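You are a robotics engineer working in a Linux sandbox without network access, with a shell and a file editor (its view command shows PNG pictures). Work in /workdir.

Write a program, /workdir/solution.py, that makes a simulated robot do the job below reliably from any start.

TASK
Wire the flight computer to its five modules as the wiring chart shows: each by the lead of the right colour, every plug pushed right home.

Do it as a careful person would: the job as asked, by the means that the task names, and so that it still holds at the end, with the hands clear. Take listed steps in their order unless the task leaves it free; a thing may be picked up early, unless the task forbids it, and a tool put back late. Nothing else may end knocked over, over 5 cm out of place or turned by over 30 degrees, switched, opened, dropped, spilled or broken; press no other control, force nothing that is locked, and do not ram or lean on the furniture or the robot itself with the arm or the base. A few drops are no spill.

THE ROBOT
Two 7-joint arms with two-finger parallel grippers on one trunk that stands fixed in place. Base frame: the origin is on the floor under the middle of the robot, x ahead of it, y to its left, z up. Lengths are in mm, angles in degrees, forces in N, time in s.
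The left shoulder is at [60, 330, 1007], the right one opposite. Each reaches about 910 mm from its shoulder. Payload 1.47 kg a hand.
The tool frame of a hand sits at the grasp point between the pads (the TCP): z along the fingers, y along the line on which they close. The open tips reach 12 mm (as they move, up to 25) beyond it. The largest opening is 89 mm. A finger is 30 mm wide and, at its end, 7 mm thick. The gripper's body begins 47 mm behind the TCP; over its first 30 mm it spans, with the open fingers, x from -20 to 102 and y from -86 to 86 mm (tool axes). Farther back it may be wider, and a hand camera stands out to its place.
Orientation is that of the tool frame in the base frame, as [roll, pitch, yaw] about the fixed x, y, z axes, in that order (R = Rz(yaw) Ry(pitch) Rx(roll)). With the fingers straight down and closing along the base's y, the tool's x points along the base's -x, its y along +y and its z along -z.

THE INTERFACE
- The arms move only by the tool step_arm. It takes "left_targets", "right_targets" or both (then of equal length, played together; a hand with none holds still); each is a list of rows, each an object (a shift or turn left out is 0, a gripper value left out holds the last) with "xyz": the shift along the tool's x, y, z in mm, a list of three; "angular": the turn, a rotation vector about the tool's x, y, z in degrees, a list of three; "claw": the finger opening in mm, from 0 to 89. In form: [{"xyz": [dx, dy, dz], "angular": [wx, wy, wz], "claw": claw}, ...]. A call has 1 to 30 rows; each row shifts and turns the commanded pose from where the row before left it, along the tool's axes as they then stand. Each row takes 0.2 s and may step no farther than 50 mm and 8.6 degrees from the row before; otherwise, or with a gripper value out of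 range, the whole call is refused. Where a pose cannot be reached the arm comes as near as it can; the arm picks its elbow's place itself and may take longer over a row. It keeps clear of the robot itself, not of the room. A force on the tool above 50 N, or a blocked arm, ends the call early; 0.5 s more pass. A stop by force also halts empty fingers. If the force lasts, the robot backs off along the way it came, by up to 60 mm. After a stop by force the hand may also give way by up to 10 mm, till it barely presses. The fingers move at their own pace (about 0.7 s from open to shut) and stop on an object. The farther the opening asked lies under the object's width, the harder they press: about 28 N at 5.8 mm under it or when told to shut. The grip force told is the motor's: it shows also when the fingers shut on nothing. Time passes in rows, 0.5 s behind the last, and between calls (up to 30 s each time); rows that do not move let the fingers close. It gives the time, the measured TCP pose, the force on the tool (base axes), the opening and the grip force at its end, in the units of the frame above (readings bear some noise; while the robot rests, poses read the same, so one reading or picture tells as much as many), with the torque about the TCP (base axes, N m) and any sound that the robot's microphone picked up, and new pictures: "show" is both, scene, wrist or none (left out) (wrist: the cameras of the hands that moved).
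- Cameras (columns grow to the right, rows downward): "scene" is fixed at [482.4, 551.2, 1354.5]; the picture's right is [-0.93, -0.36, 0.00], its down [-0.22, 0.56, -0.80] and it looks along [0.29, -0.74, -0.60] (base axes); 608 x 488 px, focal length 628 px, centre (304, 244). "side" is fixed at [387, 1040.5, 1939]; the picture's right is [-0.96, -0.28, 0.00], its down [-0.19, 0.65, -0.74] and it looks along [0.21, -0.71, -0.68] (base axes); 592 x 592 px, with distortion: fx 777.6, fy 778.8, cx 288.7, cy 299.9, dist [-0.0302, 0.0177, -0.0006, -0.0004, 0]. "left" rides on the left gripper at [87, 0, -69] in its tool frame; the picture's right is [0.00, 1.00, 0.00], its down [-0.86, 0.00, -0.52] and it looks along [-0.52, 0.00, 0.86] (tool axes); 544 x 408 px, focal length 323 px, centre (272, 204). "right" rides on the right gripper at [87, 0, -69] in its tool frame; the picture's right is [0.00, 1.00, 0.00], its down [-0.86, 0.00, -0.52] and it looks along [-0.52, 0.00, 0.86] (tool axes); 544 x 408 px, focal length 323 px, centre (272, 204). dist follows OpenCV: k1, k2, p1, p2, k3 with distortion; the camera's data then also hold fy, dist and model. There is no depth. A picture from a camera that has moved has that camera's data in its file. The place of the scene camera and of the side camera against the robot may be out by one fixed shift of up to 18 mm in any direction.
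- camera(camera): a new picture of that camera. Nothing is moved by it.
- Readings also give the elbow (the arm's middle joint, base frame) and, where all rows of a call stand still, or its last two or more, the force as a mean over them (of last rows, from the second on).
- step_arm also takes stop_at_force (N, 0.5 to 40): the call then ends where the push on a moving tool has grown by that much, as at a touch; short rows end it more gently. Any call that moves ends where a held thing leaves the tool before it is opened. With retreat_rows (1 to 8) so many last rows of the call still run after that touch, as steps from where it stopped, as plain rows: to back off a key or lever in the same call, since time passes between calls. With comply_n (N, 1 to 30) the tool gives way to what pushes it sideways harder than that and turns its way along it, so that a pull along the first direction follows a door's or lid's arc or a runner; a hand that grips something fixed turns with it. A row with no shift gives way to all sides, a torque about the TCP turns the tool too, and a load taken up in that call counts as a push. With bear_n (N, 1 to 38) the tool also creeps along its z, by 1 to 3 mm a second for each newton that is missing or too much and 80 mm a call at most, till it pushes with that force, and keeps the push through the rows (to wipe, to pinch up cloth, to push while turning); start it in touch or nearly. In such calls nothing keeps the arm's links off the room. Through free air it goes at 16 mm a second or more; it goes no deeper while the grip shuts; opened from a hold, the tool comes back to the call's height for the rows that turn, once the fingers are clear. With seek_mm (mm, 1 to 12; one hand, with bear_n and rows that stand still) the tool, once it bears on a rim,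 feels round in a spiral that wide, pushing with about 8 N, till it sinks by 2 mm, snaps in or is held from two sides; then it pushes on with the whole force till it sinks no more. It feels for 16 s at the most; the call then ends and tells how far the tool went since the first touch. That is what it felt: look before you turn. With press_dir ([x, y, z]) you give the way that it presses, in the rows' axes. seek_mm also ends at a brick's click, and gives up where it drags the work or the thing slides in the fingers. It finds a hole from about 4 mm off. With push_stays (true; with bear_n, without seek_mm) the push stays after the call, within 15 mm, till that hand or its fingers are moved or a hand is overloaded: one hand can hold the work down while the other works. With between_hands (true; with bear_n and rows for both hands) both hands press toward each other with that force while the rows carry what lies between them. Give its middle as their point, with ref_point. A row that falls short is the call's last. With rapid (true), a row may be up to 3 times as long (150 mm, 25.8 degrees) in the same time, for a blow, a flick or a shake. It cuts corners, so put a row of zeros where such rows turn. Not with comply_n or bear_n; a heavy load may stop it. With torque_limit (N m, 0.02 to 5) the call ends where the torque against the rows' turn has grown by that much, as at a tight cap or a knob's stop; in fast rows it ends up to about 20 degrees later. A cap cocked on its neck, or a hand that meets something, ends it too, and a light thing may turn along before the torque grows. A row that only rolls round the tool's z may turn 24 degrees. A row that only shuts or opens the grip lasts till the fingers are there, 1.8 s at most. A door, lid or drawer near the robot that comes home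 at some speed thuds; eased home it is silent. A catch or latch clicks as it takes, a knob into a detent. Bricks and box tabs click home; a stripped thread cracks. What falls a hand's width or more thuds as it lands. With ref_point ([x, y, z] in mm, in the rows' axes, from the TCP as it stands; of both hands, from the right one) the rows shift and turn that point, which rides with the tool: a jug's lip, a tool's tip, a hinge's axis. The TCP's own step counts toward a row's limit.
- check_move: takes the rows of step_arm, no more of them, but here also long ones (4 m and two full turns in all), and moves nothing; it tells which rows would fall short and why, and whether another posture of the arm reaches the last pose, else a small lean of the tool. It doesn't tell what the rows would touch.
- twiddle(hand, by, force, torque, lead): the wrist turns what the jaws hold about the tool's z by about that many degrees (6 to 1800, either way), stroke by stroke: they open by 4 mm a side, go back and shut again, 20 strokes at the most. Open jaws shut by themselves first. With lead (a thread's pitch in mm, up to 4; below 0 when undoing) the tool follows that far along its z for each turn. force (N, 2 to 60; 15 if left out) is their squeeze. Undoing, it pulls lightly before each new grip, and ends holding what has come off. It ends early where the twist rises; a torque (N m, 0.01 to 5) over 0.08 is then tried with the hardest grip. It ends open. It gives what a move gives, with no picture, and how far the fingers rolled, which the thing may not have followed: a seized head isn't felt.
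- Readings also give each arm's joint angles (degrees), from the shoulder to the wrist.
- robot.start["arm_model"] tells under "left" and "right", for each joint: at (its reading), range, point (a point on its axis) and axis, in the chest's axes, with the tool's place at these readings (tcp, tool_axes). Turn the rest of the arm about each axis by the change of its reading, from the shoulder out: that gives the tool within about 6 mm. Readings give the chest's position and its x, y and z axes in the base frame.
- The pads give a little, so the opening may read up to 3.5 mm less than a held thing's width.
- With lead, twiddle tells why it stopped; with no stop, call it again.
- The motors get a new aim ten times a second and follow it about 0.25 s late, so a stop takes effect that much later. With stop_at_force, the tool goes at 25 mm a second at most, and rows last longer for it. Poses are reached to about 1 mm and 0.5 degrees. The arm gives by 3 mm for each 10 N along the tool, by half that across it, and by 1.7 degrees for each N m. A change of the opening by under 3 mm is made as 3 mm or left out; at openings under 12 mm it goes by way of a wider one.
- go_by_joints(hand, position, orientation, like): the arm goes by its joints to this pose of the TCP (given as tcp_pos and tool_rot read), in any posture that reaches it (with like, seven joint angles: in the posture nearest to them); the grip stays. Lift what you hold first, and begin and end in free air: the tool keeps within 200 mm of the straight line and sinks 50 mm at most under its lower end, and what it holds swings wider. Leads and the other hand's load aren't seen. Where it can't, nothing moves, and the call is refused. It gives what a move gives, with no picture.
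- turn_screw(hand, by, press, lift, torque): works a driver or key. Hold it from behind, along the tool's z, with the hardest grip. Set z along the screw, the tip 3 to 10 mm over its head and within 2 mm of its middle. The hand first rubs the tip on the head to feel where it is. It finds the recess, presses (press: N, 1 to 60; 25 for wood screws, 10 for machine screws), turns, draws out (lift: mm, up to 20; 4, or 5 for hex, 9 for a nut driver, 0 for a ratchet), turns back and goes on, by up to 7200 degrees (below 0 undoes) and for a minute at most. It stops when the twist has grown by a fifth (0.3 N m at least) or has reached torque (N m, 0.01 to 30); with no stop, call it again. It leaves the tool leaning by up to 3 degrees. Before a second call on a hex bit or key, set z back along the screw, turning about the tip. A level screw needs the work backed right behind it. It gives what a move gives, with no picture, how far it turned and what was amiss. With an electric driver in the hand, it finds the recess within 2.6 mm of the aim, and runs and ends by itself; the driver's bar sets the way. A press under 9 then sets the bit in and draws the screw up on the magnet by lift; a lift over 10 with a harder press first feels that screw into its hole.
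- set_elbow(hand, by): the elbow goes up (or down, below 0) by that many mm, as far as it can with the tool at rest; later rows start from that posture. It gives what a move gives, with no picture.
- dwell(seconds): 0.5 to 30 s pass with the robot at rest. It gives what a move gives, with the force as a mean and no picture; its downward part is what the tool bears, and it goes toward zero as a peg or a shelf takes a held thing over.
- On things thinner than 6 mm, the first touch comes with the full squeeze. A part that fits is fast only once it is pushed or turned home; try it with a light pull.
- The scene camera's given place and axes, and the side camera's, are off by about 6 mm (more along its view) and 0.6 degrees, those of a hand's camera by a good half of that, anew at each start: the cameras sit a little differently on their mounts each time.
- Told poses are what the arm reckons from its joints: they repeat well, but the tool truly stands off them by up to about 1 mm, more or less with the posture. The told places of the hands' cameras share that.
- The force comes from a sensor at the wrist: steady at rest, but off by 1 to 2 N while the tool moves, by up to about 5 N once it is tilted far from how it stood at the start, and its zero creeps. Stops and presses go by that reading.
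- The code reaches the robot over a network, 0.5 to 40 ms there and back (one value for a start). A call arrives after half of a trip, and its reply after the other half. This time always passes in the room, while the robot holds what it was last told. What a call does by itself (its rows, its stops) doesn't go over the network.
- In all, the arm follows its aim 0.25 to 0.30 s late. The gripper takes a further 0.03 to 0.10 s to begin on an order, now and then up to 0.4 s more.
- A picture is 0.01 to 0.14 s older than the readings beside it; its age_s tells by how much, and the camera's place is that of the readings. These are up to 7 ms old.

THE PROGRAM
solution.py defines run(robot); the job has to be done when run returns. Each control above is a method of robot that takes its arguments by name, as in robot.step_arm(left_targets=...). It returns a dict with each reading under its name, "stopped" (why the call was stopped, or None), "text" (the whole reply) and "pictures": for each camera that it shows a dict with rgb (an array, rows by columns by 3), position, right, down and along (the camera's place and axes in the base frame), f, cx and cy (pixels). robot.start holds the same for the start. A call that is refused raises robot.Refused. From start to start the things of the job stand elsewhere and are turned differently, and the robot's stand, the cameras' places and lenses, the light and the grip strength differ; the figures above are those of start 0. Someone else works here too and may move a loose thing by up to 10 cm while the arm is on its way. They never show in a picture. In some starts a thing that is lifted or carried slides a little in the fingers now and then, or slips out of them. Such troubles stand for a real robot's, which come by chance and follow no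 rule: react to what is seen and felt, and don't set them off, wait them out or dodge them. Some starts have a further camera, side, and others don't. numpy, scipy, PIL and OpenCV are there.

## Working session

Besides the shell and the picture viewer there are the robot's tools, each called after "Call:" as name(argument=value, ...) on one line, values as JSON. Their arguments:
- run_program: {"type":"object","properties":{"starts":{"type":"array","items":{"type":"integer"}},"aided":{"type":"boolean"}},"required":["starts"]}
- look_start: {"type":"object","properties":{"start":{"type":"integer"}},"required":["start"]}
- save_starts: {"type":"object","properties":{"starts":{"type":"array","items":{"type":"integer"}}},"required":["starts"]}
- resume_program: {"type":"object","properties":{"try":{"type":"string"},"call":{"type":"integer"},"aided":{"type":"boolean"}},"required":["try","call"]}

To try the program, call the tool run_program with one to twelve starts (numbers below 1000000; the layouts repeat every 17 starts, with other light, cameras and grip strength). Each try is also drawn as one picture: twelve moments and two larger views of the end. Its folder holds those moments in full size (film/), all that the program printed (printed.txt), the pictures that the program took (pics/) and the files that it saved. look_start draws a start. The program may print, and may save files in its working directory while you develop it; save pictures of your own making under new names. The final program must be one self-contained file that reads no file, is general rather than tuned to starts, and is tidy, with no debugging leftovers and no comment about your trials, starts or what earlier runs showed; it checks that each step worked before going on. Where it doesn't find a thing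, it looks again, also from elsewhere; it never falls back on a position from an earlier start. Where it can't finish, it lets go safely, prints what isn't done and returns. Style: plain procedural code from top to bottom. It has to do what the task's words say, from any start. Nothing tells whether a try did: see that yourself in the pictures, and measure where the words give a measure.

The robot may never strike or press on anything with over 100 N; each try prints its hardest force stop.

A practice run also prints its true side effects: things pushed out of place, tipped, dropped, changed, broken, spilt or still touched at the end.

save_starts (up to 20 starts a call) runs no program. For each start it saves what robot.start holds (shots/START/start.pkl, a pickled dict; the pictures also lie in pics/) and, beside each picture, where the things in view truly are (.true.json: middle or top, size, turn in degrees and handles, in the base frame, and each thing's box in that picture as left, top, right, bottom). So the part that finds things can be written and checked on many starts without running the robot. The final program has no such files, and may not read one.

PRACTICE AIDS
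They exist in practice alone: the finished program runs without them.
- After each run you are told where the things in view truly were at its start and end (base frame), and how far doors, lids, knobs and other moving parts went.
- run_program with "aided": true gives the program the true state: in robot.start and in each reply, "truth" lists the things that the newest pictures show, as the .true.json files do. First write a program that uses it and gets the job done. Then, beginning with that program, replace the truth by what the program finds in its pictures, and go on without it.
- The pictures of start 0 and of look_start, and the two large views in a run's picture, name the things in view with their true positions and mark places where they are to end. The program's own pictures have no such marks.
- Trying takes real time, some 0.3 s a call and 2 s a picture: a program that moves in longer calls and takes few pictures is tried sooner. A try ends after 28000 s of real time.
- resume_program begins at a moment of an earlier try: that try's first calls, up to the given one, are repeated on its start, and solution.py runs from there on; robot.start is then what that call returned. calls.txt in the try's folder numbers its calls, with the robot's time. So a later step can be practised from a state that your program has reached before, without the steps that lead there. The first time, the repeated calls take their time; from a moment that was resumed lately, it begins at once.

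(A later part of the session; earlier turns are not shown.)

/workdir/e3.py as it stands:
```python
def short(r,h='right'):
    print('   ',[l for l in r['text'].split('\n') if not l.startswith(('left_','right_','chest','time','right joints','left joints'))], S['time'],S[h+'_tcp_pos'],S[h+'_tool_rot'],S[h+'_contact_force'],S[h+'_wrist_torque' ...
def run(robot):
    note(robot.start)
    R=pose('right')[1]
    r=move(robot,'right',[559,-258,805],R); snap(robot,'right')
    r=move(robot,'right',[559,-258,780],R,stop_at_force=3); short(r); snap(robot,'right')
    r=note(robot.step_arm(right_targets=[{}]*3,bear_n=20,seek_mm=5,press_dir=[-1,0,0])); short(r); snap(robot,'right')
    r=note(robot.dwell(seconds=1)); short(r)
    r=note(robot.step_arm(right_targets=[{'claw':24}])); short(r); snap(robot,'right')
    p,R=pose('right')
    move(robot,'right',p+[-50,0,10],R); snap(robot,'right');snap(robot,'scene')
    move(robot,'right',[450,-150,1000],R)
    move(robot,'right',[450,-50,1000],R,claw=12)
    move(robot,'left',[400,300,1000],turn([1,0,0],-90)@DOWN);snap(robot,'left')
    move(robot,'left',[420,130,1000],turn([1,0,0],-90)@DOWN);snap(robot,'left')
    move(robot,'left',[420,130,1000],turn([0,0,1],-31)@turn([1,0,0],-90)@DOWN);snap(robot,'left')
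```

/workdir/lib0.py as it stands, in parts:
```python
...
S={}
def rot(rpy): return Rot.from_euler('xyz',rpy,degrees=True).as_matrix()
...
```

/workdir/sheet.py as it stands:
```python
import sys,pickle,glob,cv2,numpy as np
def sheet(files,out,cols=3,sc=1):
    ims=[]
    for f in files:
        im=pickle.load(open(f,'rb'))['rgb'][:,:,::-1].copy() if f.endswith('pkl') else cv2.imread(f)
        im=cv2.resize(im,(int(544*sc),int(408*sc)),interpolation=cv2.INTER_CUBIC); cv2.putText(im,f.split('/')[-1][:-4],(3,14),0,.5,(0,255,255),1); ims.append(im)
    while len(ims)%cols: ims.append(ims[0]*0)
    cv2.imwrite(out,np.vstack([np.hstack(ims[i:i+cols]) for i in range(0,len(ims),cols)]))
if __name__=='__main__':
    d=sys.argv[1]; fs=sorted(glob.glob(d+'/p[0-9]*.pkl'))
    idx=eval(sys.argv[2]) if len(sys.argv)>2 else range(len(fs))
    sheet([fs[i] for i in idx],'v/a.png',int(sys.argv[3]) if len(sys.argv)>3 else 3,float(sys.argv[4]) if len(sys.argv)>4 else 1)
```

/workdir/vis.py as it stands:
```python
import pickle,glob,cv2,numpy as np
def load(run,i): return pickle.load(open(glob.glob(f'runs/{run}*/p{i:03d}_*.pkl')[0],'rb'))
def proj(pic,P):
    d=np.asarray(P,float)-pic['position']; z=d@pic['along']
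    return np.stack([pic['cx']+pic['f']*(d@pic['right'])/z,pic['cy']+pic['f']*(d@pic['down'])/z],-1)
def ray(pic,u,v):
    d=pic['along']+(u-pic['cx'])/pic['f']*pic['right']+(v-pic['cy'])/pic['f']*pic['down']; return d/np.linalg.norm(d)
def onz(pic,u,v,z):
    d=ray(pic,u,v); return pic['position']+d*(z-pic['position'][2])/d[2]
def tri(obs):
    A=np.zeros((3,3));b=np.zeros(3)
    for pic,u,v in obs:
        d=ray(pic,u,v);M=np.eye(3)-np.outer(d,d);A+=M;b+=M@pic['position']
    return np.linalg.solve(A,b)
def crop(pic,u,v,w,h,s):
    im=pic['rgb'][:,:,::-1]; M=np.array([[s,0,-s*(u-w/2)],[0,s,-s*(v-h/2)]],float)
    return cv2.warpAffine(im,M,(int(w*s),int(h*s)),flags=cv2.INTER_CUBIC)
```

Call:
resume_program(try="runs/003_start0", call=24, aided=true)

```text
start 0: the program ran to its end; ended at 56 s after 20 calls; force stops 0; side effects: none; picture: runs/004_start0/film.png
truly, at the start (base frame, mm): white lead middle [793.0, 135.0, 744.0]; white plug middle [681.0, 156.0, 745.0], turned -87.0 degrees; white plug middle [690.0, 100.0, 745.0], turned -86.0 degrees; yellow lead middle [818.0, 47.0, 744.0]; yellow plug middle [708.0, 41.0, 746.0], turned -71.0 degrees; yellow plug middle [719.0, -15.0, 746.0], turned -72.0 degrees; green lead middle [805.0, -101.0, 743.0]; green plug middle [695.0, -71.0, 746.0], turned -91.0 degrees; green plug middle [694.0, -127.0, 746.0], turned -91.0 degrees; blue lead middle [845.0, -226.0, 743.0]; blue plug middle [742.0, -180.0, 746.0], turned -87.0 degrees; blue plug middle [745.0, -236.0, 746.0], turned -87.0 degrees; red lead middle [841.0, -380.0, 743.0]; red plug middle [758.0, -355.0, 746.0], turned -117.0 degrees; red plug middle [732.0, -405.0, 746.0], turned -117.0 degrees; red tape gun middle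 [464.0, 349.0, 769.0], turned 2.0 degrees
truly, at the end (base frame, mm): white lead middle [793.0, 135.0, 744.0]; white plug middle [681.0, 156.0, 745.0], turned -87.0 degrees; white plug middle [690.0, 100.0, 745.0], turned -86.0 degrees; yellow lead middle [818.0, 47.0, 744.0]; yellow plug middle [708.0, 41.0, 746.0], turned -71.0 degrees; yellow plug middle [719.0, -15.0, 746.0], turned -72.0 degrees; green lead middle [805.0, -101.0, 743.0]; green plug middle [695.0, -71.0, 746.0], turned -91.0 degrees; green plug middle [694.0, -127.0, 746.0], turned -91.0 degrees; blue lead middle [681.0, -310.0, 748.0]; blue plug middle [726.0, -172.0, 746.0], turned 177.0 degrees; blue plug middle [589.0, -262.0, 774.0], turned -111.0 degrees; red lead middle [841.0, -380.0, 743.0]; red plug middle [758.0, -355.0, 746.0], turned -117.0 degrees; red plug middle [732.0, -405.0, 746.0], turned -117.0 degrees; red tape gun middle [464.0, 349.0, 769.0], turned 2.0 degrees
right t 25.0 at [ 558.7 -258.2  804.8] err [-0.3 -0.2 -0.2] 0.6 F [1.5, 1.1, -1.5] open 11.8 27.9 q [164.8, -36.2, -155.5, 151.0, -175.1, 96.0, 165.7]
STOP stopped in row 1 (right hand): the force on the tool changed by as much as was asked; the commanded pose now lies on the row's line, as far along as the tool got
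right t 26.3 at [ 559.  -257.5  796. ] err [ 0.   0.5 16. ] 0.3 F [1.0, 0.8, -0.2] open 11.8 28.7 q [166.5, -37.9, -157.2, 150.1, -175.1, 97.0, 166.4]
    ["stopped in row 1 (right hand): the force on the tool changed by as much as was asked; the commanded pose now lies on the row's line, as far along as the tool got"] 26.3 [559.0, -257.5, 796.0] [80.6, -89.7, 99.4] [1.0, 0.8, -0.2] [-0.01, -0.26, -0.19] 11.8
    ['the right tool went since the first touch: [5.2, -3.5, 0.0]'] 43.5 [564.1, -261.1, 795.9] [2.9, -89.4, 177.4] [1.2, 4.0, 4.7] [0.1, -0.4, -0.07] 11.8
    [] 45.1 [563.8, -261.5, 795.8] [13.0, -89.4, 167.3] [0.8, 3.6, 5.4] [0.09, -0.39, -0.09] 11.8
    [] 46.4 [563.6, -261.4, 795.8] [13.9, -89.4, 166.4] [1.4, 0.9, -1.4] [0.01, -0.24, -0.14] 24.1
right t 47.4 at [ 512.9 -264.2  803. ] err [-0.7 -2.8 -2.8] 0.7 F [1.3, 0.8, -1.6] open 24.1 0.1 q [164.3, -35.2, -155.7, 158.9, -175.6, 102.4, 166.9]
right t 49.2 at [ 450.3 -150.9 1000.1] err [ 0.3 -0.9  0.1] 0.4 F [1.6, 0.7, -1.6] open 24.1 0.0 q [169.8, 35.6, -124.5, 162.6, -125.6, 43.8, 169.8]
right t 50.5 at [ 449.8  -49.  1001.1] err [-0.2  1.   1.1] 0.4 F [1.2, 0.6, -1.7] open 11.8 0.1 q [161.6, 21.1, -104.7, 149.8, -110.9, 56.5, 157.2]
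left t 53.4 at [398.6 298.9 999.9] err [-1.4 -1.1 -0.1] 0.2 F [-0.2, -0.2, -0.1] open 88.8 0.1 q [64.1, -96.3, -90.8, 140.1, -6.4, 66.2, -175.3]
left t 55.0 at [ 421.4  131.2 1000.4] err [1.4 1.2 0.4] 0.1 F [-0.3, 0.0, 0.1] open 88.8 0.1 q [86.7, -98.1, -93.0, 150.3, -14.9, 33.6, -170.0]
left t 56.4 at [420.1 129.5 999.5] err [ 0.1 -0.5 -0.5] 0.4 F [0.1, 0.1, 0.2] open 88.8 0.1 q [108.1, -99.5, -88.0, 121.8, -9.4, 71.4, -172.9]
```

```bash
cd /workdir; python3 sheet.py runs/004_start0 "[1,6,7,8]" 2 1.3; sed -i 's/559,-258/558.5,-240/g; /450,-150,1000/,$d' e3.py; cat lib0.py e3.py > solution.py
```

```text
(no output)
```

View /workdir/v/a.png

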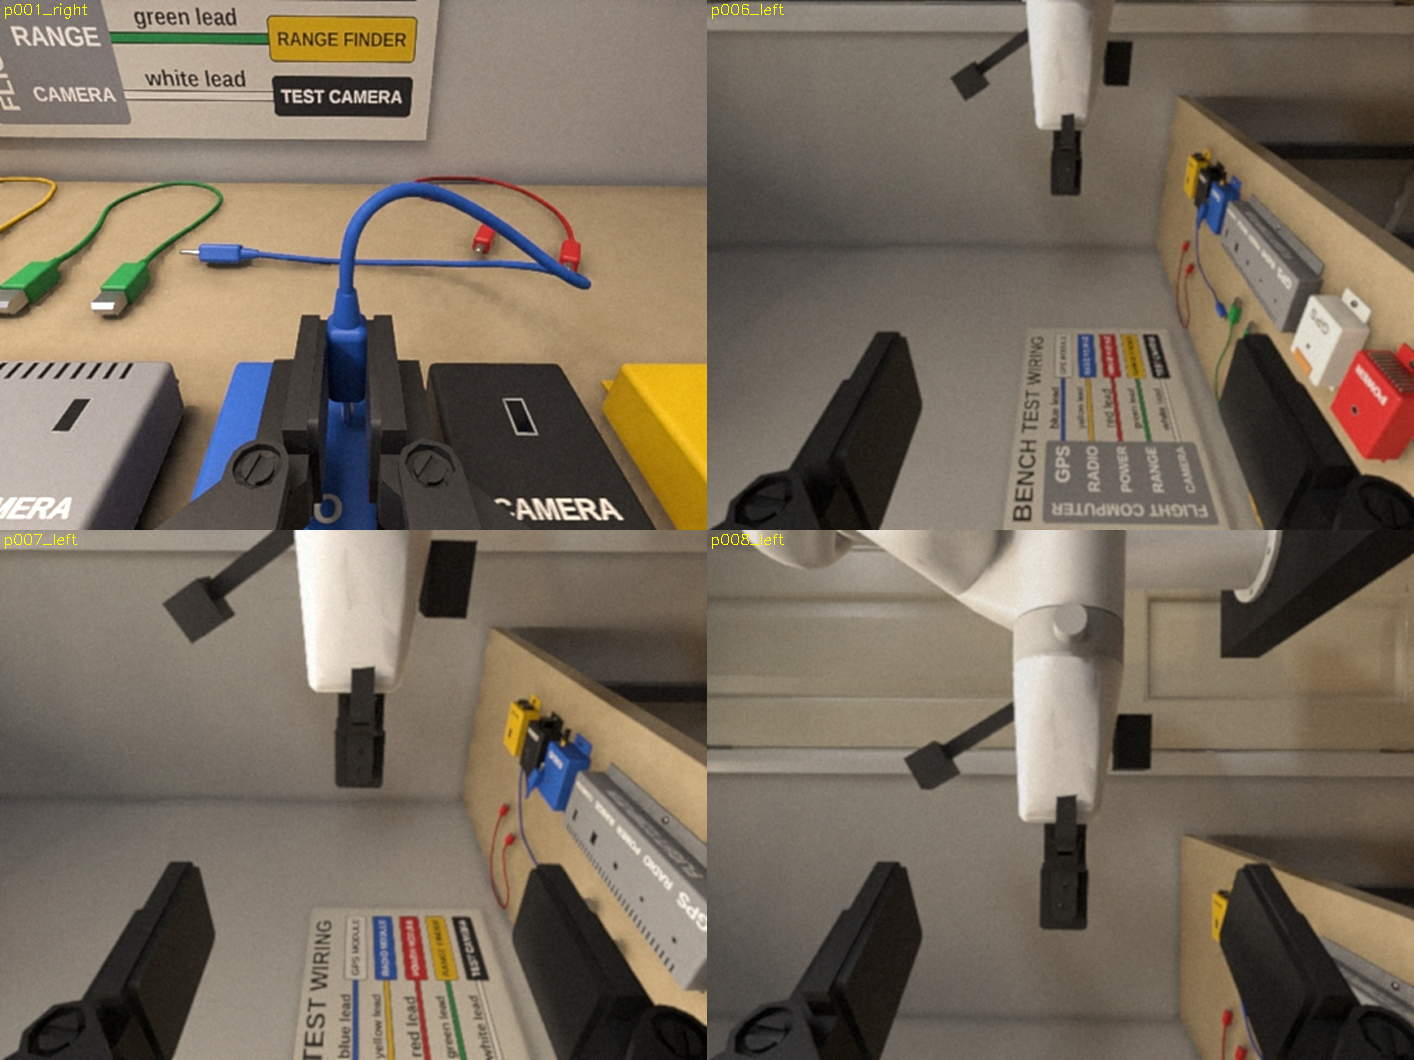

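Call:
resume_program(try="runs/003_start0", call=24, aided=true)

```text
start 0: the program ran to its end; ended at 34 s after 12 calls; force stops 0; side effects: none; picture: runs/005_start0/film.png
truly, at the start (base frame, mm): white lead middle [793.0, 135.0, 744.0]; white plug middle [681.0, 156.0, 745.0], turned -87.0 degrees; white plug middle [690.0, 100.0, 745.0], turned -86.0 degrees; yellow lead middle [818.0, 47.0, 744.0]; yellow plug middle [708.0, 41.0, 746.0], turned -71.0 degrees; yellow plug middle [719.0, -15.0, 746.0], turned -72.0 degrees; green lead middle [805.0, -101.0, 743.0]; green plug middle [695.0, -71.0, 746.0], turned -91.0 degrees; green plug middle [694.0, -127.0, 746.0], turned -91.0 degrees; blue lead middle [845.0, -226.0, 743.0]; blue plug middle [742.0, -180.0, 746.0], turned -87.0 degrees; blue plug middle [745.0, -236.0, 746.0], turned -87.0 degrees; red lead middle [841.0, -380.0, 743.0]; red plug middle [758.0, -355.0, 746.0], turned -117.0 degrees; red plug middle [732.0, -405.0, 746.0], turned -117.0 degrees; red tape gun middle [464.0, 349.0, 769.0], turned 2.0 degrees
truly, at the end (base frame, mm): white lead middle [793.0, 135.0, 744.0]; white plug middle [681.0, 156.0, 745.0], turned -87.0 degrees; white plug middle [690.0, 100.0, 745.0], turned -86.0 degrees; yellow lead middle [818.0, 47.0, 744.0]; yellow plug middle [708.0, 41.0, 746.0], turned -71.0 degrees; yellow plug middle [719.0, -15.0, 746.0], turned -72.0 degrees; green lead middle [805.0, -101.0, 743.0]; green plug middle [695.0, -71.0, 746.0], turned -91.0 degrees; green plug middle [694.0, -127.0, 746.0], turned -91.0 degrees; blue lead middle [661.0, -288.0, 775.0]; blue plug middle [728.0, -172.0, 747.0], turned 178.0 degrees; blue plug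 middle [583.0, -240.0, 781.0], turned -91.0 degrees; red lead middle [841.0, -380.0, 743.0]; red plug middle [758.0, -355.0, 746.0], turned -117.0 degrees; red plug middle [732.0, -405.0, 746.0], turned -117.0 degrees; red tape gun middle [464.0, 349.0, 769.0], turned 2.0 degrees
right t 25.0 at [ 558.3 -240.2  804.5] err [-0.2 -0.2 -0.5] 0.0 F [1.6, 1.3, -1.6] open 11.8 27.9 q [160.6, -38.8, -149.5, 150.4, -174.8, 96.8, 161.8]
STOP stopped in row 1 (right hand): the force on the tool changed by as much as was asked; the commanded pose now lies on the row's line, as far along as the tool got
right t 26.3 at [ 558.7 -240.4  796.7] err [ 0.2 -0.4 16.7] 0.3 F [1.5, 1.0, -1.7] open 11.8 28.7 q [162.6, -40.3, -151.6, 149.6, -175.2, 98.1, 162.4]
    ["stopped in row 1 (right hand): the force on the tool changed by as much as was asked; the commanded pose now lies on the row's line, as far along as the tool got"] 26.3 [558.7, -240.4, 796.7] [49.2, -89.7, 130.8] [1.5, 1.0, -1.7] [0.01, -0.25, -0.17] 11.8
    ['the right tool went since the first touch: [0.3, 0.0, -9.4]', 'heard: snap', 'stopped in row 3 (right hand): it sank and bears again, or is held from two sides; the commanded pose is now the measured one'] 30.3 [560.6, -239.8, 783.8] [175.9, -89.6, 3.9] [1.6, 1.6, -0.5] [0.01, -0.26, -0.17] 11.8
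    [] 31.8 [560.6, -239.8, 783.8] [174.8, -89.6, 5.0] [1.4, 1.0, -1.2] [0.02, -0.21, -0.15] 11.8
    [] 32.8 [560.6, -239.8, 783.8] [174.9, -89.6, 4.9] [1.3, 1.0, -1.3] [0.0, -0.25, -0.16] 24.1
right t 33.7 at [ 510.6 -239.6  793.3] err [ 0.   0.2 -0.5] 0.1 F [1.5, 1.0, -1.5] open 24.1 0.0 q [160.9, -40.9, -149.3, 157.3, -174.7, 105.2, 161.8]
```

```bash
cd /workdir; cat > kin.py <<'E'
import numpy as np,pickle
from scipy.spatial.transform import Rotation as Rot
def fk(m,q):
    R=np.eye(3);t=np.zeros(3);P=[];A=[]
    for p,a,q0,qi in zip(m['point'],m['axis'],m['at'],q):
        p=np.array(p);a=np.array(a)/np.linalg.norm(a)
        P.append(R@p+t);A.append(R@a)
        Q=Rot.from_rotvec(a*np.radians(qi-q0)).as_matrix()
        t=R@(p-Q@p)+t;R=R@Q
    return R@np.array(m['tcp'])+t+[0,0,1007],R@np.array(m['tool_axes']).T,np.array(P)+[0,0,1007],np.array(A)
E
python3 -c "
from vis import *
from lib0 import rot
from kin import *
pic=load('004',8);S=pic['S'];p=np.array(S['right_tcp_pos']);R=rot(S['right_tool_rot'])
def tp(u,v,y=0):
    u=(u-707)/1.3;v=(v-530)/1.3
    d=ray(pic,u,v);n=R[:,1];s=((p+y*n-pic['position'])@n)/(d@n);return np.round(R.T@(pic['position']+s*d-p),1)
for n,u,v,y in [('tip',1041,928,13),('tip',1087,928,13),('body',1020,820,30),('body',1102,815,30),('box',1151,768,25),('box',1151,714,25),('box',1113,768,25),('flange',1124,650,0),('flange',1014,640,0),('cam',905,757,14),('cam',928,789,14),('cam',960,765,14)]: print(n,tp(u,v,y))
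s=pickle.load(open('shots/0/start.pkl','rb'));m=s['arm_model']['right']
a=fk(m,S['right_joint angles']);print(a[0],p,np.round(a[1]-R,2));print(np.round(a[2]),S['right_elbow'])
pic=load('004',7);S=pic['S']
print(S['left_tcp_pos'])
"; python3 sheet.py runs/005_start0 "[2,4,5]" 3 1
```

```text
tip [11.4 13.  27.4]
tip [-21.2  13.   26.9]
body [ 29.   30.  -47.9]
body [-32.4  30.  -52.6]
box [-67.4  25.  -88. ]
box [ -66.8   25.  -127.7]
box [-39.5  25.  -87.6]
flange [ -42.6   -0.  -165.9]
flange [  31.9   -0.  -171.6]
cam [109.8  14.  -92.6]
cam [ 93.1  14.  -70.1]
cam [ 70.6  14.  -87.4]
[ 449.69571309  -49.34377197 1000.63162306] [ 450.2  -49.3 1000.5] [[-0.  0. -0.]
 [-0. -0.  0.]
 [-0. -0.  0.]]
[[  60. -330. 1007.]
 [  60. -330. 1007.]
 [ -41. -297. 1280.]
 [ -13. -252. 1285.]
 [ 202.  -80. 1067.]
 [ 202.  -80. 1067.]
 [ 300.  -50.  998.]] [-12.8, -252.2, 1284.9]
[421.4, 131.2, 1000.4]
```

View /workdir/v/a.png

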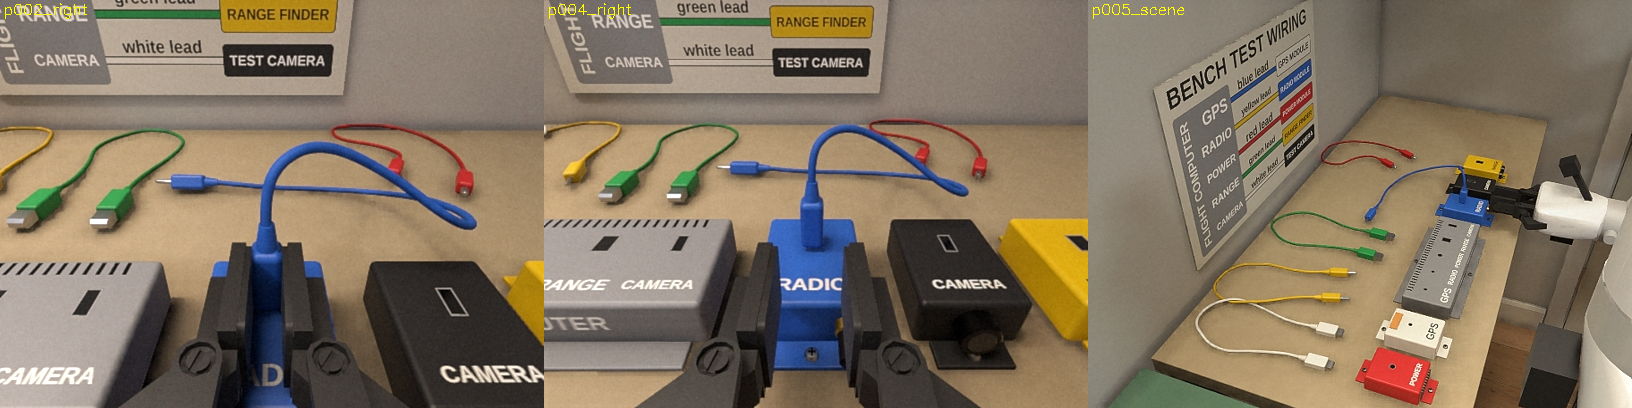

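```bash
cd /workdir
python3 -c "
from vis import *
from kin import *
s=pickle.load(open('shots/0/start.pkl','rb'))
for h in ('left','right'):
    a=fk(s['arm_model'][h],[0]*7);print(h,np.round(a[0]),np.round(a[1],2).tolist(),np.round(a[2]).tolist(),np.round(a[3],2).tolist())
ims=[]
for i in (0,1,2,7,12,16):
    s=pickle.load(open(f'shots/{i}/start.pkl','rb'))
    pic=s['pictures']['scene']
    X,Y=np.meshgrid(np.arange(1000,400,-2.),np.arange(400,-760,-2.),indexing='ij')
    uv=proj(pic,np.stack([X,Y,X*0+740],-1)).astype(np.float32)
    im=cv2.remap(pic['rgb'][:,:,::-1].copy(),uv[...,0],uv[...,1],cv2.INTER_LINEAR)
    for x in range(500,1000,100): cv2.line(im,(0,(1000-x)//2),(580,(1000-x)//2),(0,255,255),1); cv2.putText(im,str(x),(0,(1000-x)//2),0,.4,(0,255,255))
    for y in range(-600,400,200): cv2.line(im,((400-y)//2,0),((400-y)//2,300),(0,255,255),1); cv2.putText(im,str(y),((400-y)//2,10),0,.4,(0,255,255))
    ims.append(im)
cv2.imwrite('v/a.png',np.vstack([np.hstack(ims[:3]),np.hstack(ims[3:])]))
for i in range(17):
    s=pickle.load(open(f'shots/{i}/start.pkl','rb'));print(i,s['left_joint angles'],s['right_joint angles'],s['left_tool_rot'],s['right_tool_rot'])
"
```

```text
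left [ -41.  330. 1889.] [[-1.0, 0.0, 0.0], [-0.0, -1.0, -0.0], [0.0, -0.0, 1.0]] [[60.0, 330.0, 1007.0], [60.0, 330.0, 1007.0], [60.0, 330.0, 1300.0], [112.0, 330.0, 1300.0], [35.0, 330.0, 1643.0], [35.0, 330.0, 1643.0], [-41.0, 330.0, 1739.0]] [[0.0, 0.0, -1.0], [0.0, 1.0, 0.0], [0.0, 0.0, -1.0], [0.0, 1.0, 0.0], [-0.0, 0.0, -1.0], [-0.0, 1.0, 0.0], [-0.0, 0.0, -1.0]]
right [ -41. -330. 1889.] [[-1.0, 0.0, 0.0], [-0.0, -1.0, -0.0], [0.0, -0.0, 1.0]] [[60.0, -330.0, 1007.0], [60.0, -330.0, 1007.0], [60.0, -330.0, 1300.0], [113.0, -330.0, 1300.0], [35.0, -330.0, 1642.0], [35.0, -330.0, 1642.0], [-41.0, -330.0, 1739.0]] [[0.0, 0.0, 1.0], [-0.0, 1.0, 0.0], [-0.0, 0.0, 1.0], [-0.0, 1.0, 0.0], [0.0, -0.0, 1.0], [-0.0, 1.0, 0.0], [0.0, -0.0, 1.0]]
0 [39.8, -10.2, -12.8, 122.4, -2.4, 67.6, -151.8] [73.4, -45.7, -39.4, 122.5, -27.2, 95.2, -139.2] [179.9, -0.1, 180.0] [-179.9, 0.0, -180.0]
1 [-27.8, 7.5, -15.1, 97.1, 1.9, 75.8, 136.6] [83.2, -20.5, -50.4, 119.5, -16.3, 74.6, -141.0] [-180.0, -0.2, 179.9] [180.0, 0.0, -180.0]
2 [92.3, -27.6, -68.0, 119.5, -26.5, 73.4, -145.0] [78.9, -33.8, -47.7, 126.5, -24.9, 78.9, -138.3] [-179.9, 0.0, -180.0] [-180.0, 0.0, -180.0]
3 [27.0, -5.0, 2.6, 118.2, 0.3, 66.7, -150.5] [76.3, -26.0, -59.5, 125.2, -23.7, 70.4, -152.1] [-179.9, -0.1, -179.9] [180.0, 0.0, -180.0]
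4 [28.8, -2.7, 3.0, 107.9, 0.1, 74.9, -148.2] [-54.5, -36.4, 2.1, 133.3, 1.3, 83.0, 127.0] [180.0, 0.0, -180.0] [180.0, 0.1, -180.0]
5 [51.4, -9.1, -22.6, 120.7, -3.8, 67.7, -149.6] [-81.7, 29.8, 100.8, 106.7, -29.6, 80.7, -154.1] [180.0, 0.0, -180.0] [180.0, 0.1, -180.0]
6 [41.2, -7.9, -11.9, 110.3, -1.7, 77.4, -150.2] [74.2, -43.6, -40.5, 122.5, -26.7, 93.0, -139.1] [-180.0, 0.0, -180.0] [180.0, 0.1, -179.9]
7 [-1.0, 9.4, -32.0, 103.5, 5.4, 68.6, 145.4] [-25.3, -3.7, 12.5, 113.3, 0.9, 70.3, 166.8] [180.0, 0.0, -180.0] [-180.0, 0.0, -179.9]
8 [40.3, -10.6, -12.8, 117.0, -2.4, 73.5, -151.5] [75.9, -40.0, -42.5, 122.2, -25.8, 89.5, -139.1] [179.9, -0.1, 180.0] [-180.0, 0.0, -179.9]
9 [60.8, -21.8, -21.9, 118.6, -8.1, 81.8, -138.5] [75.7, -28.4, -59.7, 125.5, -25.9, 71.5, -152.5] [-180.0, 0.0, -180.0] [-179.8, 0.2, -179.6]
10 [19.5, 0.2, 7.6, 110.2, 0.0, 69.5, -152.9] [72.4, -46.1, -40.9, 127.2, -28.1, 90.7, -139.0] [-179.9, 0.1, -180.0] [179.9, 0.0, -180.0]
11 [27.7, -4.5, 2.8, 107.9, 0.2, 76.5, -149.5] [78.9, -34.7, -46.2, 123.3, -24.5, 82.9, -138.5] [-180.0, 0.0, 180.0] [-180.0, 0.0, 179.9]
12 [43.9, -17.6, -7.2, 116.9, -2.2, 80.6, -142.6] [-54.7, -7.7, 40.9, 117.0, 5.4, 69.0, 164.0] [-180.0, 0.0, 180.0] [-180.0, 0.0, -180.0]
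13 [41.1, -8.2, -12.0, 110.4, -1.7, 77.6, -150.3] [70.1, -33.3, -59.5, 122.6, -28.9, 77.6, -158.0] [180.0, 0.0, -180.0] [-180.0, 0.0, 180.0]
14 [29.4, 1.8, 5.5, 105.9, -0.2, 72.1, -144.9] [-59.7, -37.0, 45.7, 127.7, 25.9, 81.0, 155.3] [180.0, 0.1, -179.9] [180.0, 0.0, 180.0]
15 [48.5, -11.4, -19.9, 111.8, -4.0, 78.9, -150.3] [87.9, -46.2, -52.0, 116.0, -34.8, 95.5, -137.4] [180.0, 0.0, -179.9] [-180.0, 0.0, 180.0]
16 [41.2, -7.4, -11.6, 112.2, -1.5, 75.1, -149.9] [74.7, -42.8, -40.5, 121.0, -26.3, 93.7, -139.2] [-180.0, 0.0, -180.0] [-180.0, 0.1, 179.9]
```

View /workdir/v/a.png

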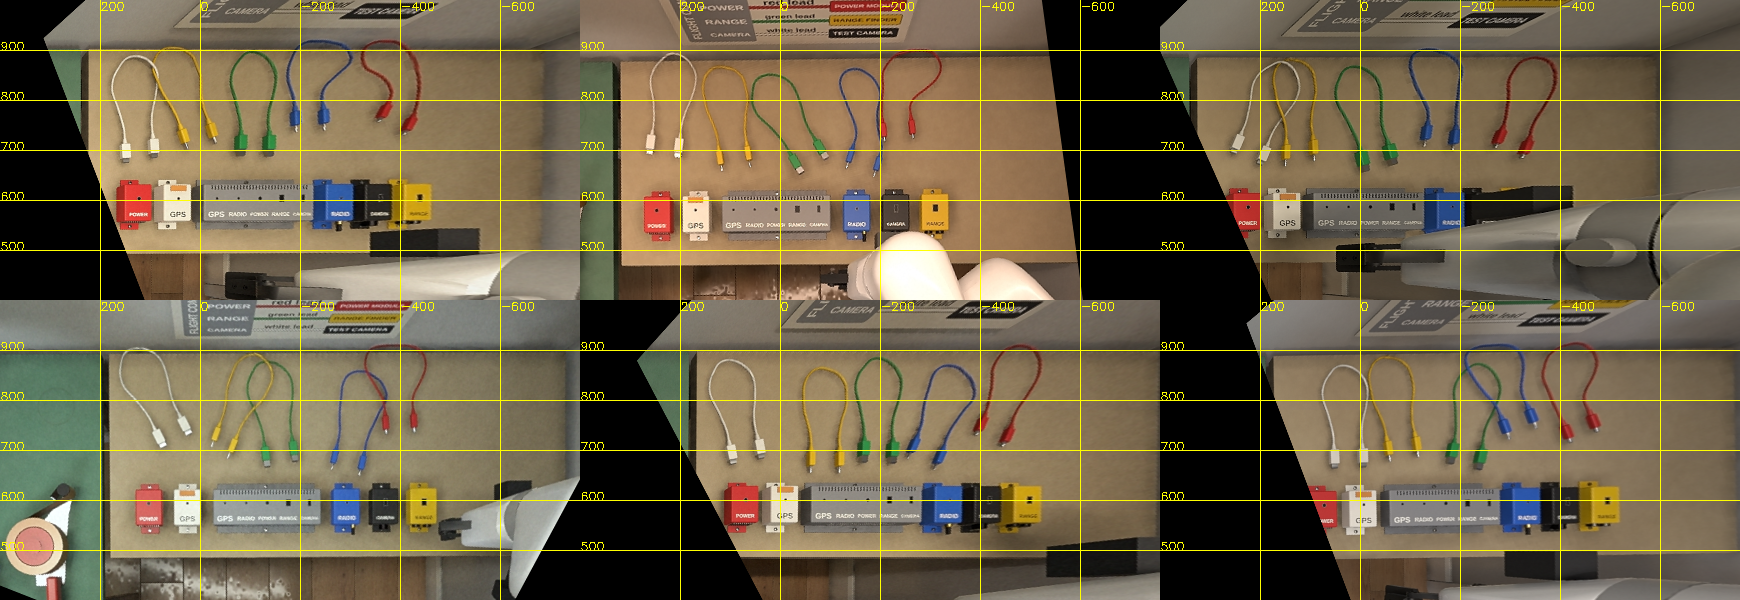

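```bash
cd /workdir
cat > lib1.py <<'E'
import numpy as np, cv2, pickle, time
from scipy.spatial.transform import Rotation as Rot
S={};CMD={}
def rot(rpy): return Rot.from_euler('xyz',rpy,degrees=True).as_matrix()
def rpy(R): return Rot.from_matrix(R).as_euler('xyz',degrees=True).tolist()
def turn(axis,deg):
    axis=np.array(axis,float); return Rot.from_rotvec(axis/np.linalg.norm(axis)*np.radians(deg)).as_matrix()
X,Y,Z=np.eye(3)
DOWN=np.diag([-1.,1,-1]); FWD=np.diag([1.,-1,-1])
def note(r):
    S.update({k:v for k,v in r.items() if k!='pictures'}); return r
def pose(h): return np.array(S[h+'_tcp_pos'],float),rot(S[h+'_tool_rot'])
def sync(h): CMD[h]=pose(h)
def rows_to(p0,R0,p1,R1,mm=40,deg=8):
    rv=Rot.from_matrix(R0.T@R1).as_rotvec()
    n=int(max(1,np.ceil(np.linalg.norm(p1-p0)/mm),np.ceil(np.degrees(np.linalg.norm(rv))/deg)))
    out=[];R=R0
    for i in range(n):
        out.append({'xyz':(R.T@(p1-p0)/n).tolist(),'angular':np.degrees(rv/n).tolist()})
        R=R@Rot.from_rotvec(rv/n).as_matrix()
    return out
def info(r): return [l for l in r['text'].split('\n') if not l.startswith(('left_','right_','chest','time','right joints','left joints'))]
def show(h,r,p=None,R=None):
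    p1,R1=pose(h)
    e='' if p is None else f"err {np.round(p1-p,1)} {np.degrees(Rot.from_matrix(R1.T@R).magnitude()):.1f}"
    print(h[0],S['time'],p1,e,'F',S[h+'_contact_force'],'o',S[h+'_opening'],S[h+'_finger_force'],'q',np.round(S[h+'_joint angles']).astype(int).tolist(),info(r))
def move(robot,h,p,R=None,claw=None,mm=40,deg=8,**kw):
    p0,R0=CMD[h]; p=np.array(p,float)
    if R is None: R=R0
    rows=rows_to(p0,R0,p,R,mm,deg)
    if claw is not None: rows[0]['claw']=claw
    CMD[h]=(p,R)
    for i in range(0,len(rows),30):
        r=note(robot.step_arm(**{h+'_targets':rows[i:i+30]},**kw))
        if r['stopped']: sync(h); break
    show(h,r,p,R)
    return r
def claw(robot,h,c):
    r=note(robot.step_arm(**{h+'_targets':[{'claw':c}]})); show(h,r); return r
def joints(robot,h,p,R,like):
    r=note(robot.go_by_joints(hand=h,position=list(map(float,p)),orientation=rpy(R),like=like)); CMD[h]=(np.array(p,float),R); show(h,r,p,R)
N=[0]
def snap(robot,c,tag=''):
    r=note(robot.camera(camera=c)); pic=r['pictures'][c]
    pic['S']={k:v for k,v in S.items() if k not in('text','arm_model')}
    pickle.dump(pic,open(f'p{N[0]:03d}_{c}{tag}.pkl','wb')); N[0]+=1
    return pic
def begin(robot):
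    note(robot.start); sync('left'); sync('right')
def plugs(col): return [t for t in S['truth'] if t['name']==col+' plug'] if isinstance(S['truth'],list) else S['truth']
E
cat > e4.py <<'E'
def run(robot):
    begin(robot)
    joints(robot,'left',[450,300,1000],FWD,[0,0,0,110,0,70,0])
    joints(robot,'right',[450,-300,1000],FWD,[0,0,0,110,0,70,0])
    R=turn(Z,-1)@FWD
    r=robot.check_move(right_targets=rows_to(*CMD['right'],np.array([900,-100,770.]),R,4000,170)); print({k:v for k,v in r.items() if k not in('pictures',)})
    # green plug centre (694,-127,746), tip at 668.5, front face 681.5
    move(robot,'right',[699,-127,820],R,claw=30); snap(robot,'right'); print(plugs('green'))
    move(robot,'right',[699,-127,766.5],R); claw(robot,'right',0); snap(robot,'right')
    move(robot,'right',[690,-127,850],R)
    # plug frame: a = tip direction
    Rr=turn(Z,-60)@FWD; a=-Rr[:,0]; F=np.array([610,-120,920.])
    move(robot,'right',F-a*17.5+Z*20.5,Rr); snap(robot,'right')
    zl=-a; xl=Z; Rl=np.column_stack([xl,np.cross(zl,xl),zl])
    move(robot,'left',F+a*90,Rl,claw=30); snap(robot,'left'); snap(robot,'scene')
    move(robot,'left',F+a*27.5,Rl); snap(robot,'left'); claw(robot,'left',0); snap(robot,'left')
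    claw(robot,'right',34)
    for k in (30,60,90):
        Q=turn(a,-k)
        move(robot,'right',F+Q@(-a*18+Z*17),Q@Rr)
    snap(robot,'right');snap(robot,'left');snap(robot,'scene')
    claw(robot,'right',0); claw(robot,'left',30); snap(robot,'right'); snap(robot,'left')
    move(robot,'left',F+a*150,Rl)
    move(robot,'left',[450,300,1000],FWD)
    Ri=turn(Y,-90)@FWD
    move(robot,'right',[565,-126,860],Ri); snap(robot,'right'); snap(robot,'scene'); print(plugs('green'))
E
cat lib1.py e4.py > solution.py
```

```text
(no output)
```

Call:
run_program(starts=[0], aided=true)

```text
start 0: the program ran to its end; ended at 38 s after 34 calls; force stops 0; side effects: lm green lead b is still touched; picture: runs/006_start0/film.png
truly, at the start (base frame, mm): white lead middle [793.0, 135.0, 744.0]; white plug middle [681.0, 156.0, 745.0], turned -87.0 degrees; white plug middle [690.0, 100.0, 745.0], turned -86.0 degrees; yellow lead middle [818.0, 47.0, 744.0]; yellow plug middle [708.0, 41.0, 746.0], turned -71.0 degrees; yellow plug middle [719.0, -15.0, 746.0], turned -72.0 degrees; green lead middle [805.0, -101.0, 743.0]; green plug middle [695.0, -71.0, 746.0], turned -91.0 degrees; green plug middle [694.0, -127.0, 746.0], turned -91.0 degrees; blue lead middle [845.0, -226.0, 743.0]; blue plug middle [742.0, -180.0, 746.0], turned -87.0 degrees; blue plug middle [745.0, -236.0, 746.0], turned -87.0 degrees; red lead middle [841.0, -380.0, 743.0]; red plug middle [758.0, -355.0, 746.0], turned -117.0 degrees; red plug middle [732.0, -405.0, 746.0], turned -117.0 degrees; red tape gun middle [464.0, 349.0, 769.0], turned 2.0 degrees
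truly, at the end (base frame, mm): white lead middle [793.0, 135.0, 744.0]; white plug middle [681.0, 156.0, 745.0], turned -87.0 degrees; white plug middle [690.0, 100.0, 745.0], turned -86.0 degrees; yellow lead middle [818.0, 47.0, 744.0]; yellow plug middle [708.0, 41.0, 746.0], turned -71.0 degrees; yellow plug middle [719.0, -15.0, 746.0], turned -72.0 degrees; green lead middle [653.0, -198.0, 821.0]; green plug middle [689.0, -72.0, 749.0], turned 86.0 degrees; green plug middle [601.0, -129.0, 887.0], turned -163.0 degrees; blue lead middle [845.0, -226.0, 743.0]; blue plug middle [742.0, -180.0, 746.0], turned -86.0 degrees; blue plug middle [745.0, -236.0, 746.0], turned -87.0 degrees; red lead middle [841.0, -380.0, 743.0]; red plug middle [758.0, -355.0, 746.0], turned -117.0 degrees; red plug middle [732.0, -405.0, 746.0], turned -117.0 degrees; red tape gun middle [464.0, 349.0, 769.0], turned 2.0 degrees
centre': [695.0, -71.0, 746.0], 'size': [16.0, 13.0, 51.0], 'yaw': -91.0, 'tilt': 90, 'foot_top_z': [740.0, 753.0]}, {'name': 'green plug', 'centre': [694.0, -127.0, 746.0], 'size': [16.0, 13.0, 51.0], 'yaw': -91.0, 'tilt': 90, 'foot_top_z': [740.0, 753.0]}]
r 12.2 [ 699.5 -126.4  766.2] err [ 0.5  0.6 -0.3] 0.1 F [0.0, 0.3, 0.0] o 29.6 0.1 q [15, 54, 4, 70, -3, 56, 20] []
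r 13.4 [ 699.5 -126.4  766.1]  F [0.0, 0.3, 0.1] o 15.5 27.8 q [15, 54, 4, 70, -3, 56, 20] []
r 14.7 [ 690.5 -127.2  850.4] err [ 0.5 -0.2  0.4] 0.1 F [0.2, 0.1, 0.5] o 15.5 27.5 q [15, 45, 4, 71, -3, 64, 20] []
r 16.9 [ 618.8 -135.6  940.4] err [ 0.  -0.4 -0.1] 0.2 F [0.1, 0.3, 0.0] o 15.5 27.5 q [24, 25, -6, 88, 3, 67, 77] []
l 20.6 [564.9 -42.2 920.5] err [-0.1 -0.1  0.5] 0.3 F [-0.7, -0.5, -0.6] o 29.6 0.2 q [58, 28, -34, 129, 148, 74, -153] []
l 21.7 [595.2 -96.5 919.6] err [-1.  -0.3 -0.4] 0.1 F [-0.6, -0.1, -0.7] o 29.6 0.2 q [58, 35, -31, 117, 151, 69, -150] []
l 22.6 [596.2 -96.  919.7]  F [1.4, 0.3, -0.5] o 11.5 28.2 q [58, 35, -31, 117, 152, 69, -150] []
r 23.6 [ 618.6 -135.5  940.3]  F [-0.1, 0.2, 0.0] o 33.7 0.0 q [24, 25, -6, 88, 3, 67, 77] []
r 25.0 [ 610.9 -140.3  934.4] err [-0.7 -0.5 -0.3] 0.1 F [0.9, 0.2, 0.1] o 33.7 0.0 q [21, 8, -2, 125, 18, 19, 63] []
r 26.9 [ 606.3 -143.2  928.2] err [ 0.  -0.3 -0.3] 0.1 F [1.4, 0.4, -0.5] o 33.7 0.0 q [8, 8, 11, 126, 145, 15, -63] []
r 28.3 [ 604.4 -143.7  920.4] err [0.1 0.4 0.4] 0.1 F [1.8, 0.4, -0.9] o 33.7 0.1 q [6, 15, 6, 142, 160, 67, -84] []
r 29.3 [ 604.1 -144.2  920.1]  F [1.7, -0.2, 0.6] o 13.3 27.0 q [6, 15, 6, 142, 160, 67, -84] []
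l 30.2 [595.4 -96.3 920. ]  F [-0.5, -0.4, -0.4] o 29.6 0.1 q [58, 35, -31, 117, 151, 69, -150] []
l 31.7 [534.    9.5 920.3] err [-1.  -0.4  0.3] 0.1 F [-0.6, -0.8, -0.5] o 29.6 0.1 q [57, 21, -38, 139, 142, 79, -155] []
l 35.3 [ 449.7  300.2 1000. ] err [-0.3  0.2  0. ] 0.1 F [0.1, 0.0, 0.0] o 29.6 0.0 q [3, -16, 1, 128, 0, 68, 4] []
r 38.0 [ 586.8 -137.6  892. ] err [ 21.8 -11.6  32. ] 52.8 F [1.7, 0.7, -1.1] o 13.3 28.0 q [-57, 51, 72, 144, 175, 62, -176] ['right hand out of reach, approached as far as the arm can: row 6 (row 6: joint 5, 7 at its end (1 is at the shoulder); short by 4.0 mm and 6.0 degrees)']
[{'name': 'green plug', 'centre': [689.0, -72.0, 749.0], 'size': [16.0, 13.0, 51.0], 'yaw': 86.0, 'tilt': 83, 'foot_top_z': [738.0, 760.0]}, {'name': 'green plug', 'centre': [601.0, -129.0, 887.0], 'size': [16.0, 13.0, 51.0], 'yaw': -163.0, 'tilt': 51, 'foot_top_z': [865.0, 909.0]}]
```

```bash
cd /workdir; head -5 runs/006_start0/printed.txt | cut -c1-900; python3 sheet.py runs/006_start0 "[3,4,5,7,8,9,10,11,13]"
```

```text
l 3.8 [449.7 300.3 999.8] err [-0.3  0.3 -0.2] 0.3 F [0.0, -0.2, -0.2] o 88.8 0.0 q [5, -16, 0, 128, 0, 68, 4] []
r 7.4 [ 450.  -300.7  999.9] err [ 0.  -0.7 -0.1] 0.2 F [0.0, 0.2, 0.1] o 88.8 0.0 q [5, -16, -1, 128, 0, 68, 5] []
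{'stopped': None, 'text': 'right hand would fall short: row 1 (row 1: the arm is stretched; short by 169.0 mm and 0.0 degrees; no clear posture reaches the last pose from here)', 'right hand would fall short': 'row 1 (row 1: the arm is stretched; short by 169.0 mm and 0.0 degrees; no clear posture reaches the last pose from here)', 'truth': [{'name': 'white lead', 'centre': [793.0, 135.0, 744.0], 'corners': [[853.0, 163.0, 746.0], [702.0, 157.0, 745.0], [712.0, 102.0, 745.0], [855.0, 114.0, 749.0]], 'top_z': 749.0}, {'name': 'white plug', 'centre': [681.0, 156.0, 745.0], 'size': [17.0, 10.0, 47.0], 'yaw': -87.0, 'tilt': 90, 'foot_top_z': [740.0, 750.0]}, {'name': 'white plug', 'centre': [690.0, 100.0, 745.0], 'size': [17.0, 10.0, 47.0], 'yaw': -86.0, 'tilt': 90, 'foot_top_z': [740.0, 750.0]}, {'name': 'yellow lead', 'centre': [818.0, 47.0, 744.0], 'corners': [[870.0, 92.0, 742.0], [730.0
r 10.5 [ 699.2 -127.7  821.3] err [ 0.2 -0.7  1.3] 0.1 F [0.0, 0.1, 0.0] o 29.6 0.0 q [15, 49, 4, 69, -3, 62, 20] []
[{'name': 'green plug', 'centre': [695.0, -71.0, 746.0], 'size': [16.0, 13.0, 51.0], 'yaw': -91.0, 'tilt': 90, 'foot_top_z': [740.0, 753.0]}, {'name': 'green plug', 'centre': [694.0, -127.0, 746.0], 'size': [16.0, 13.0, 51.0], 'yaw': -91.0, 'tilt': 90, 'foot_top_z': [740.0, 753.0]}]
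```

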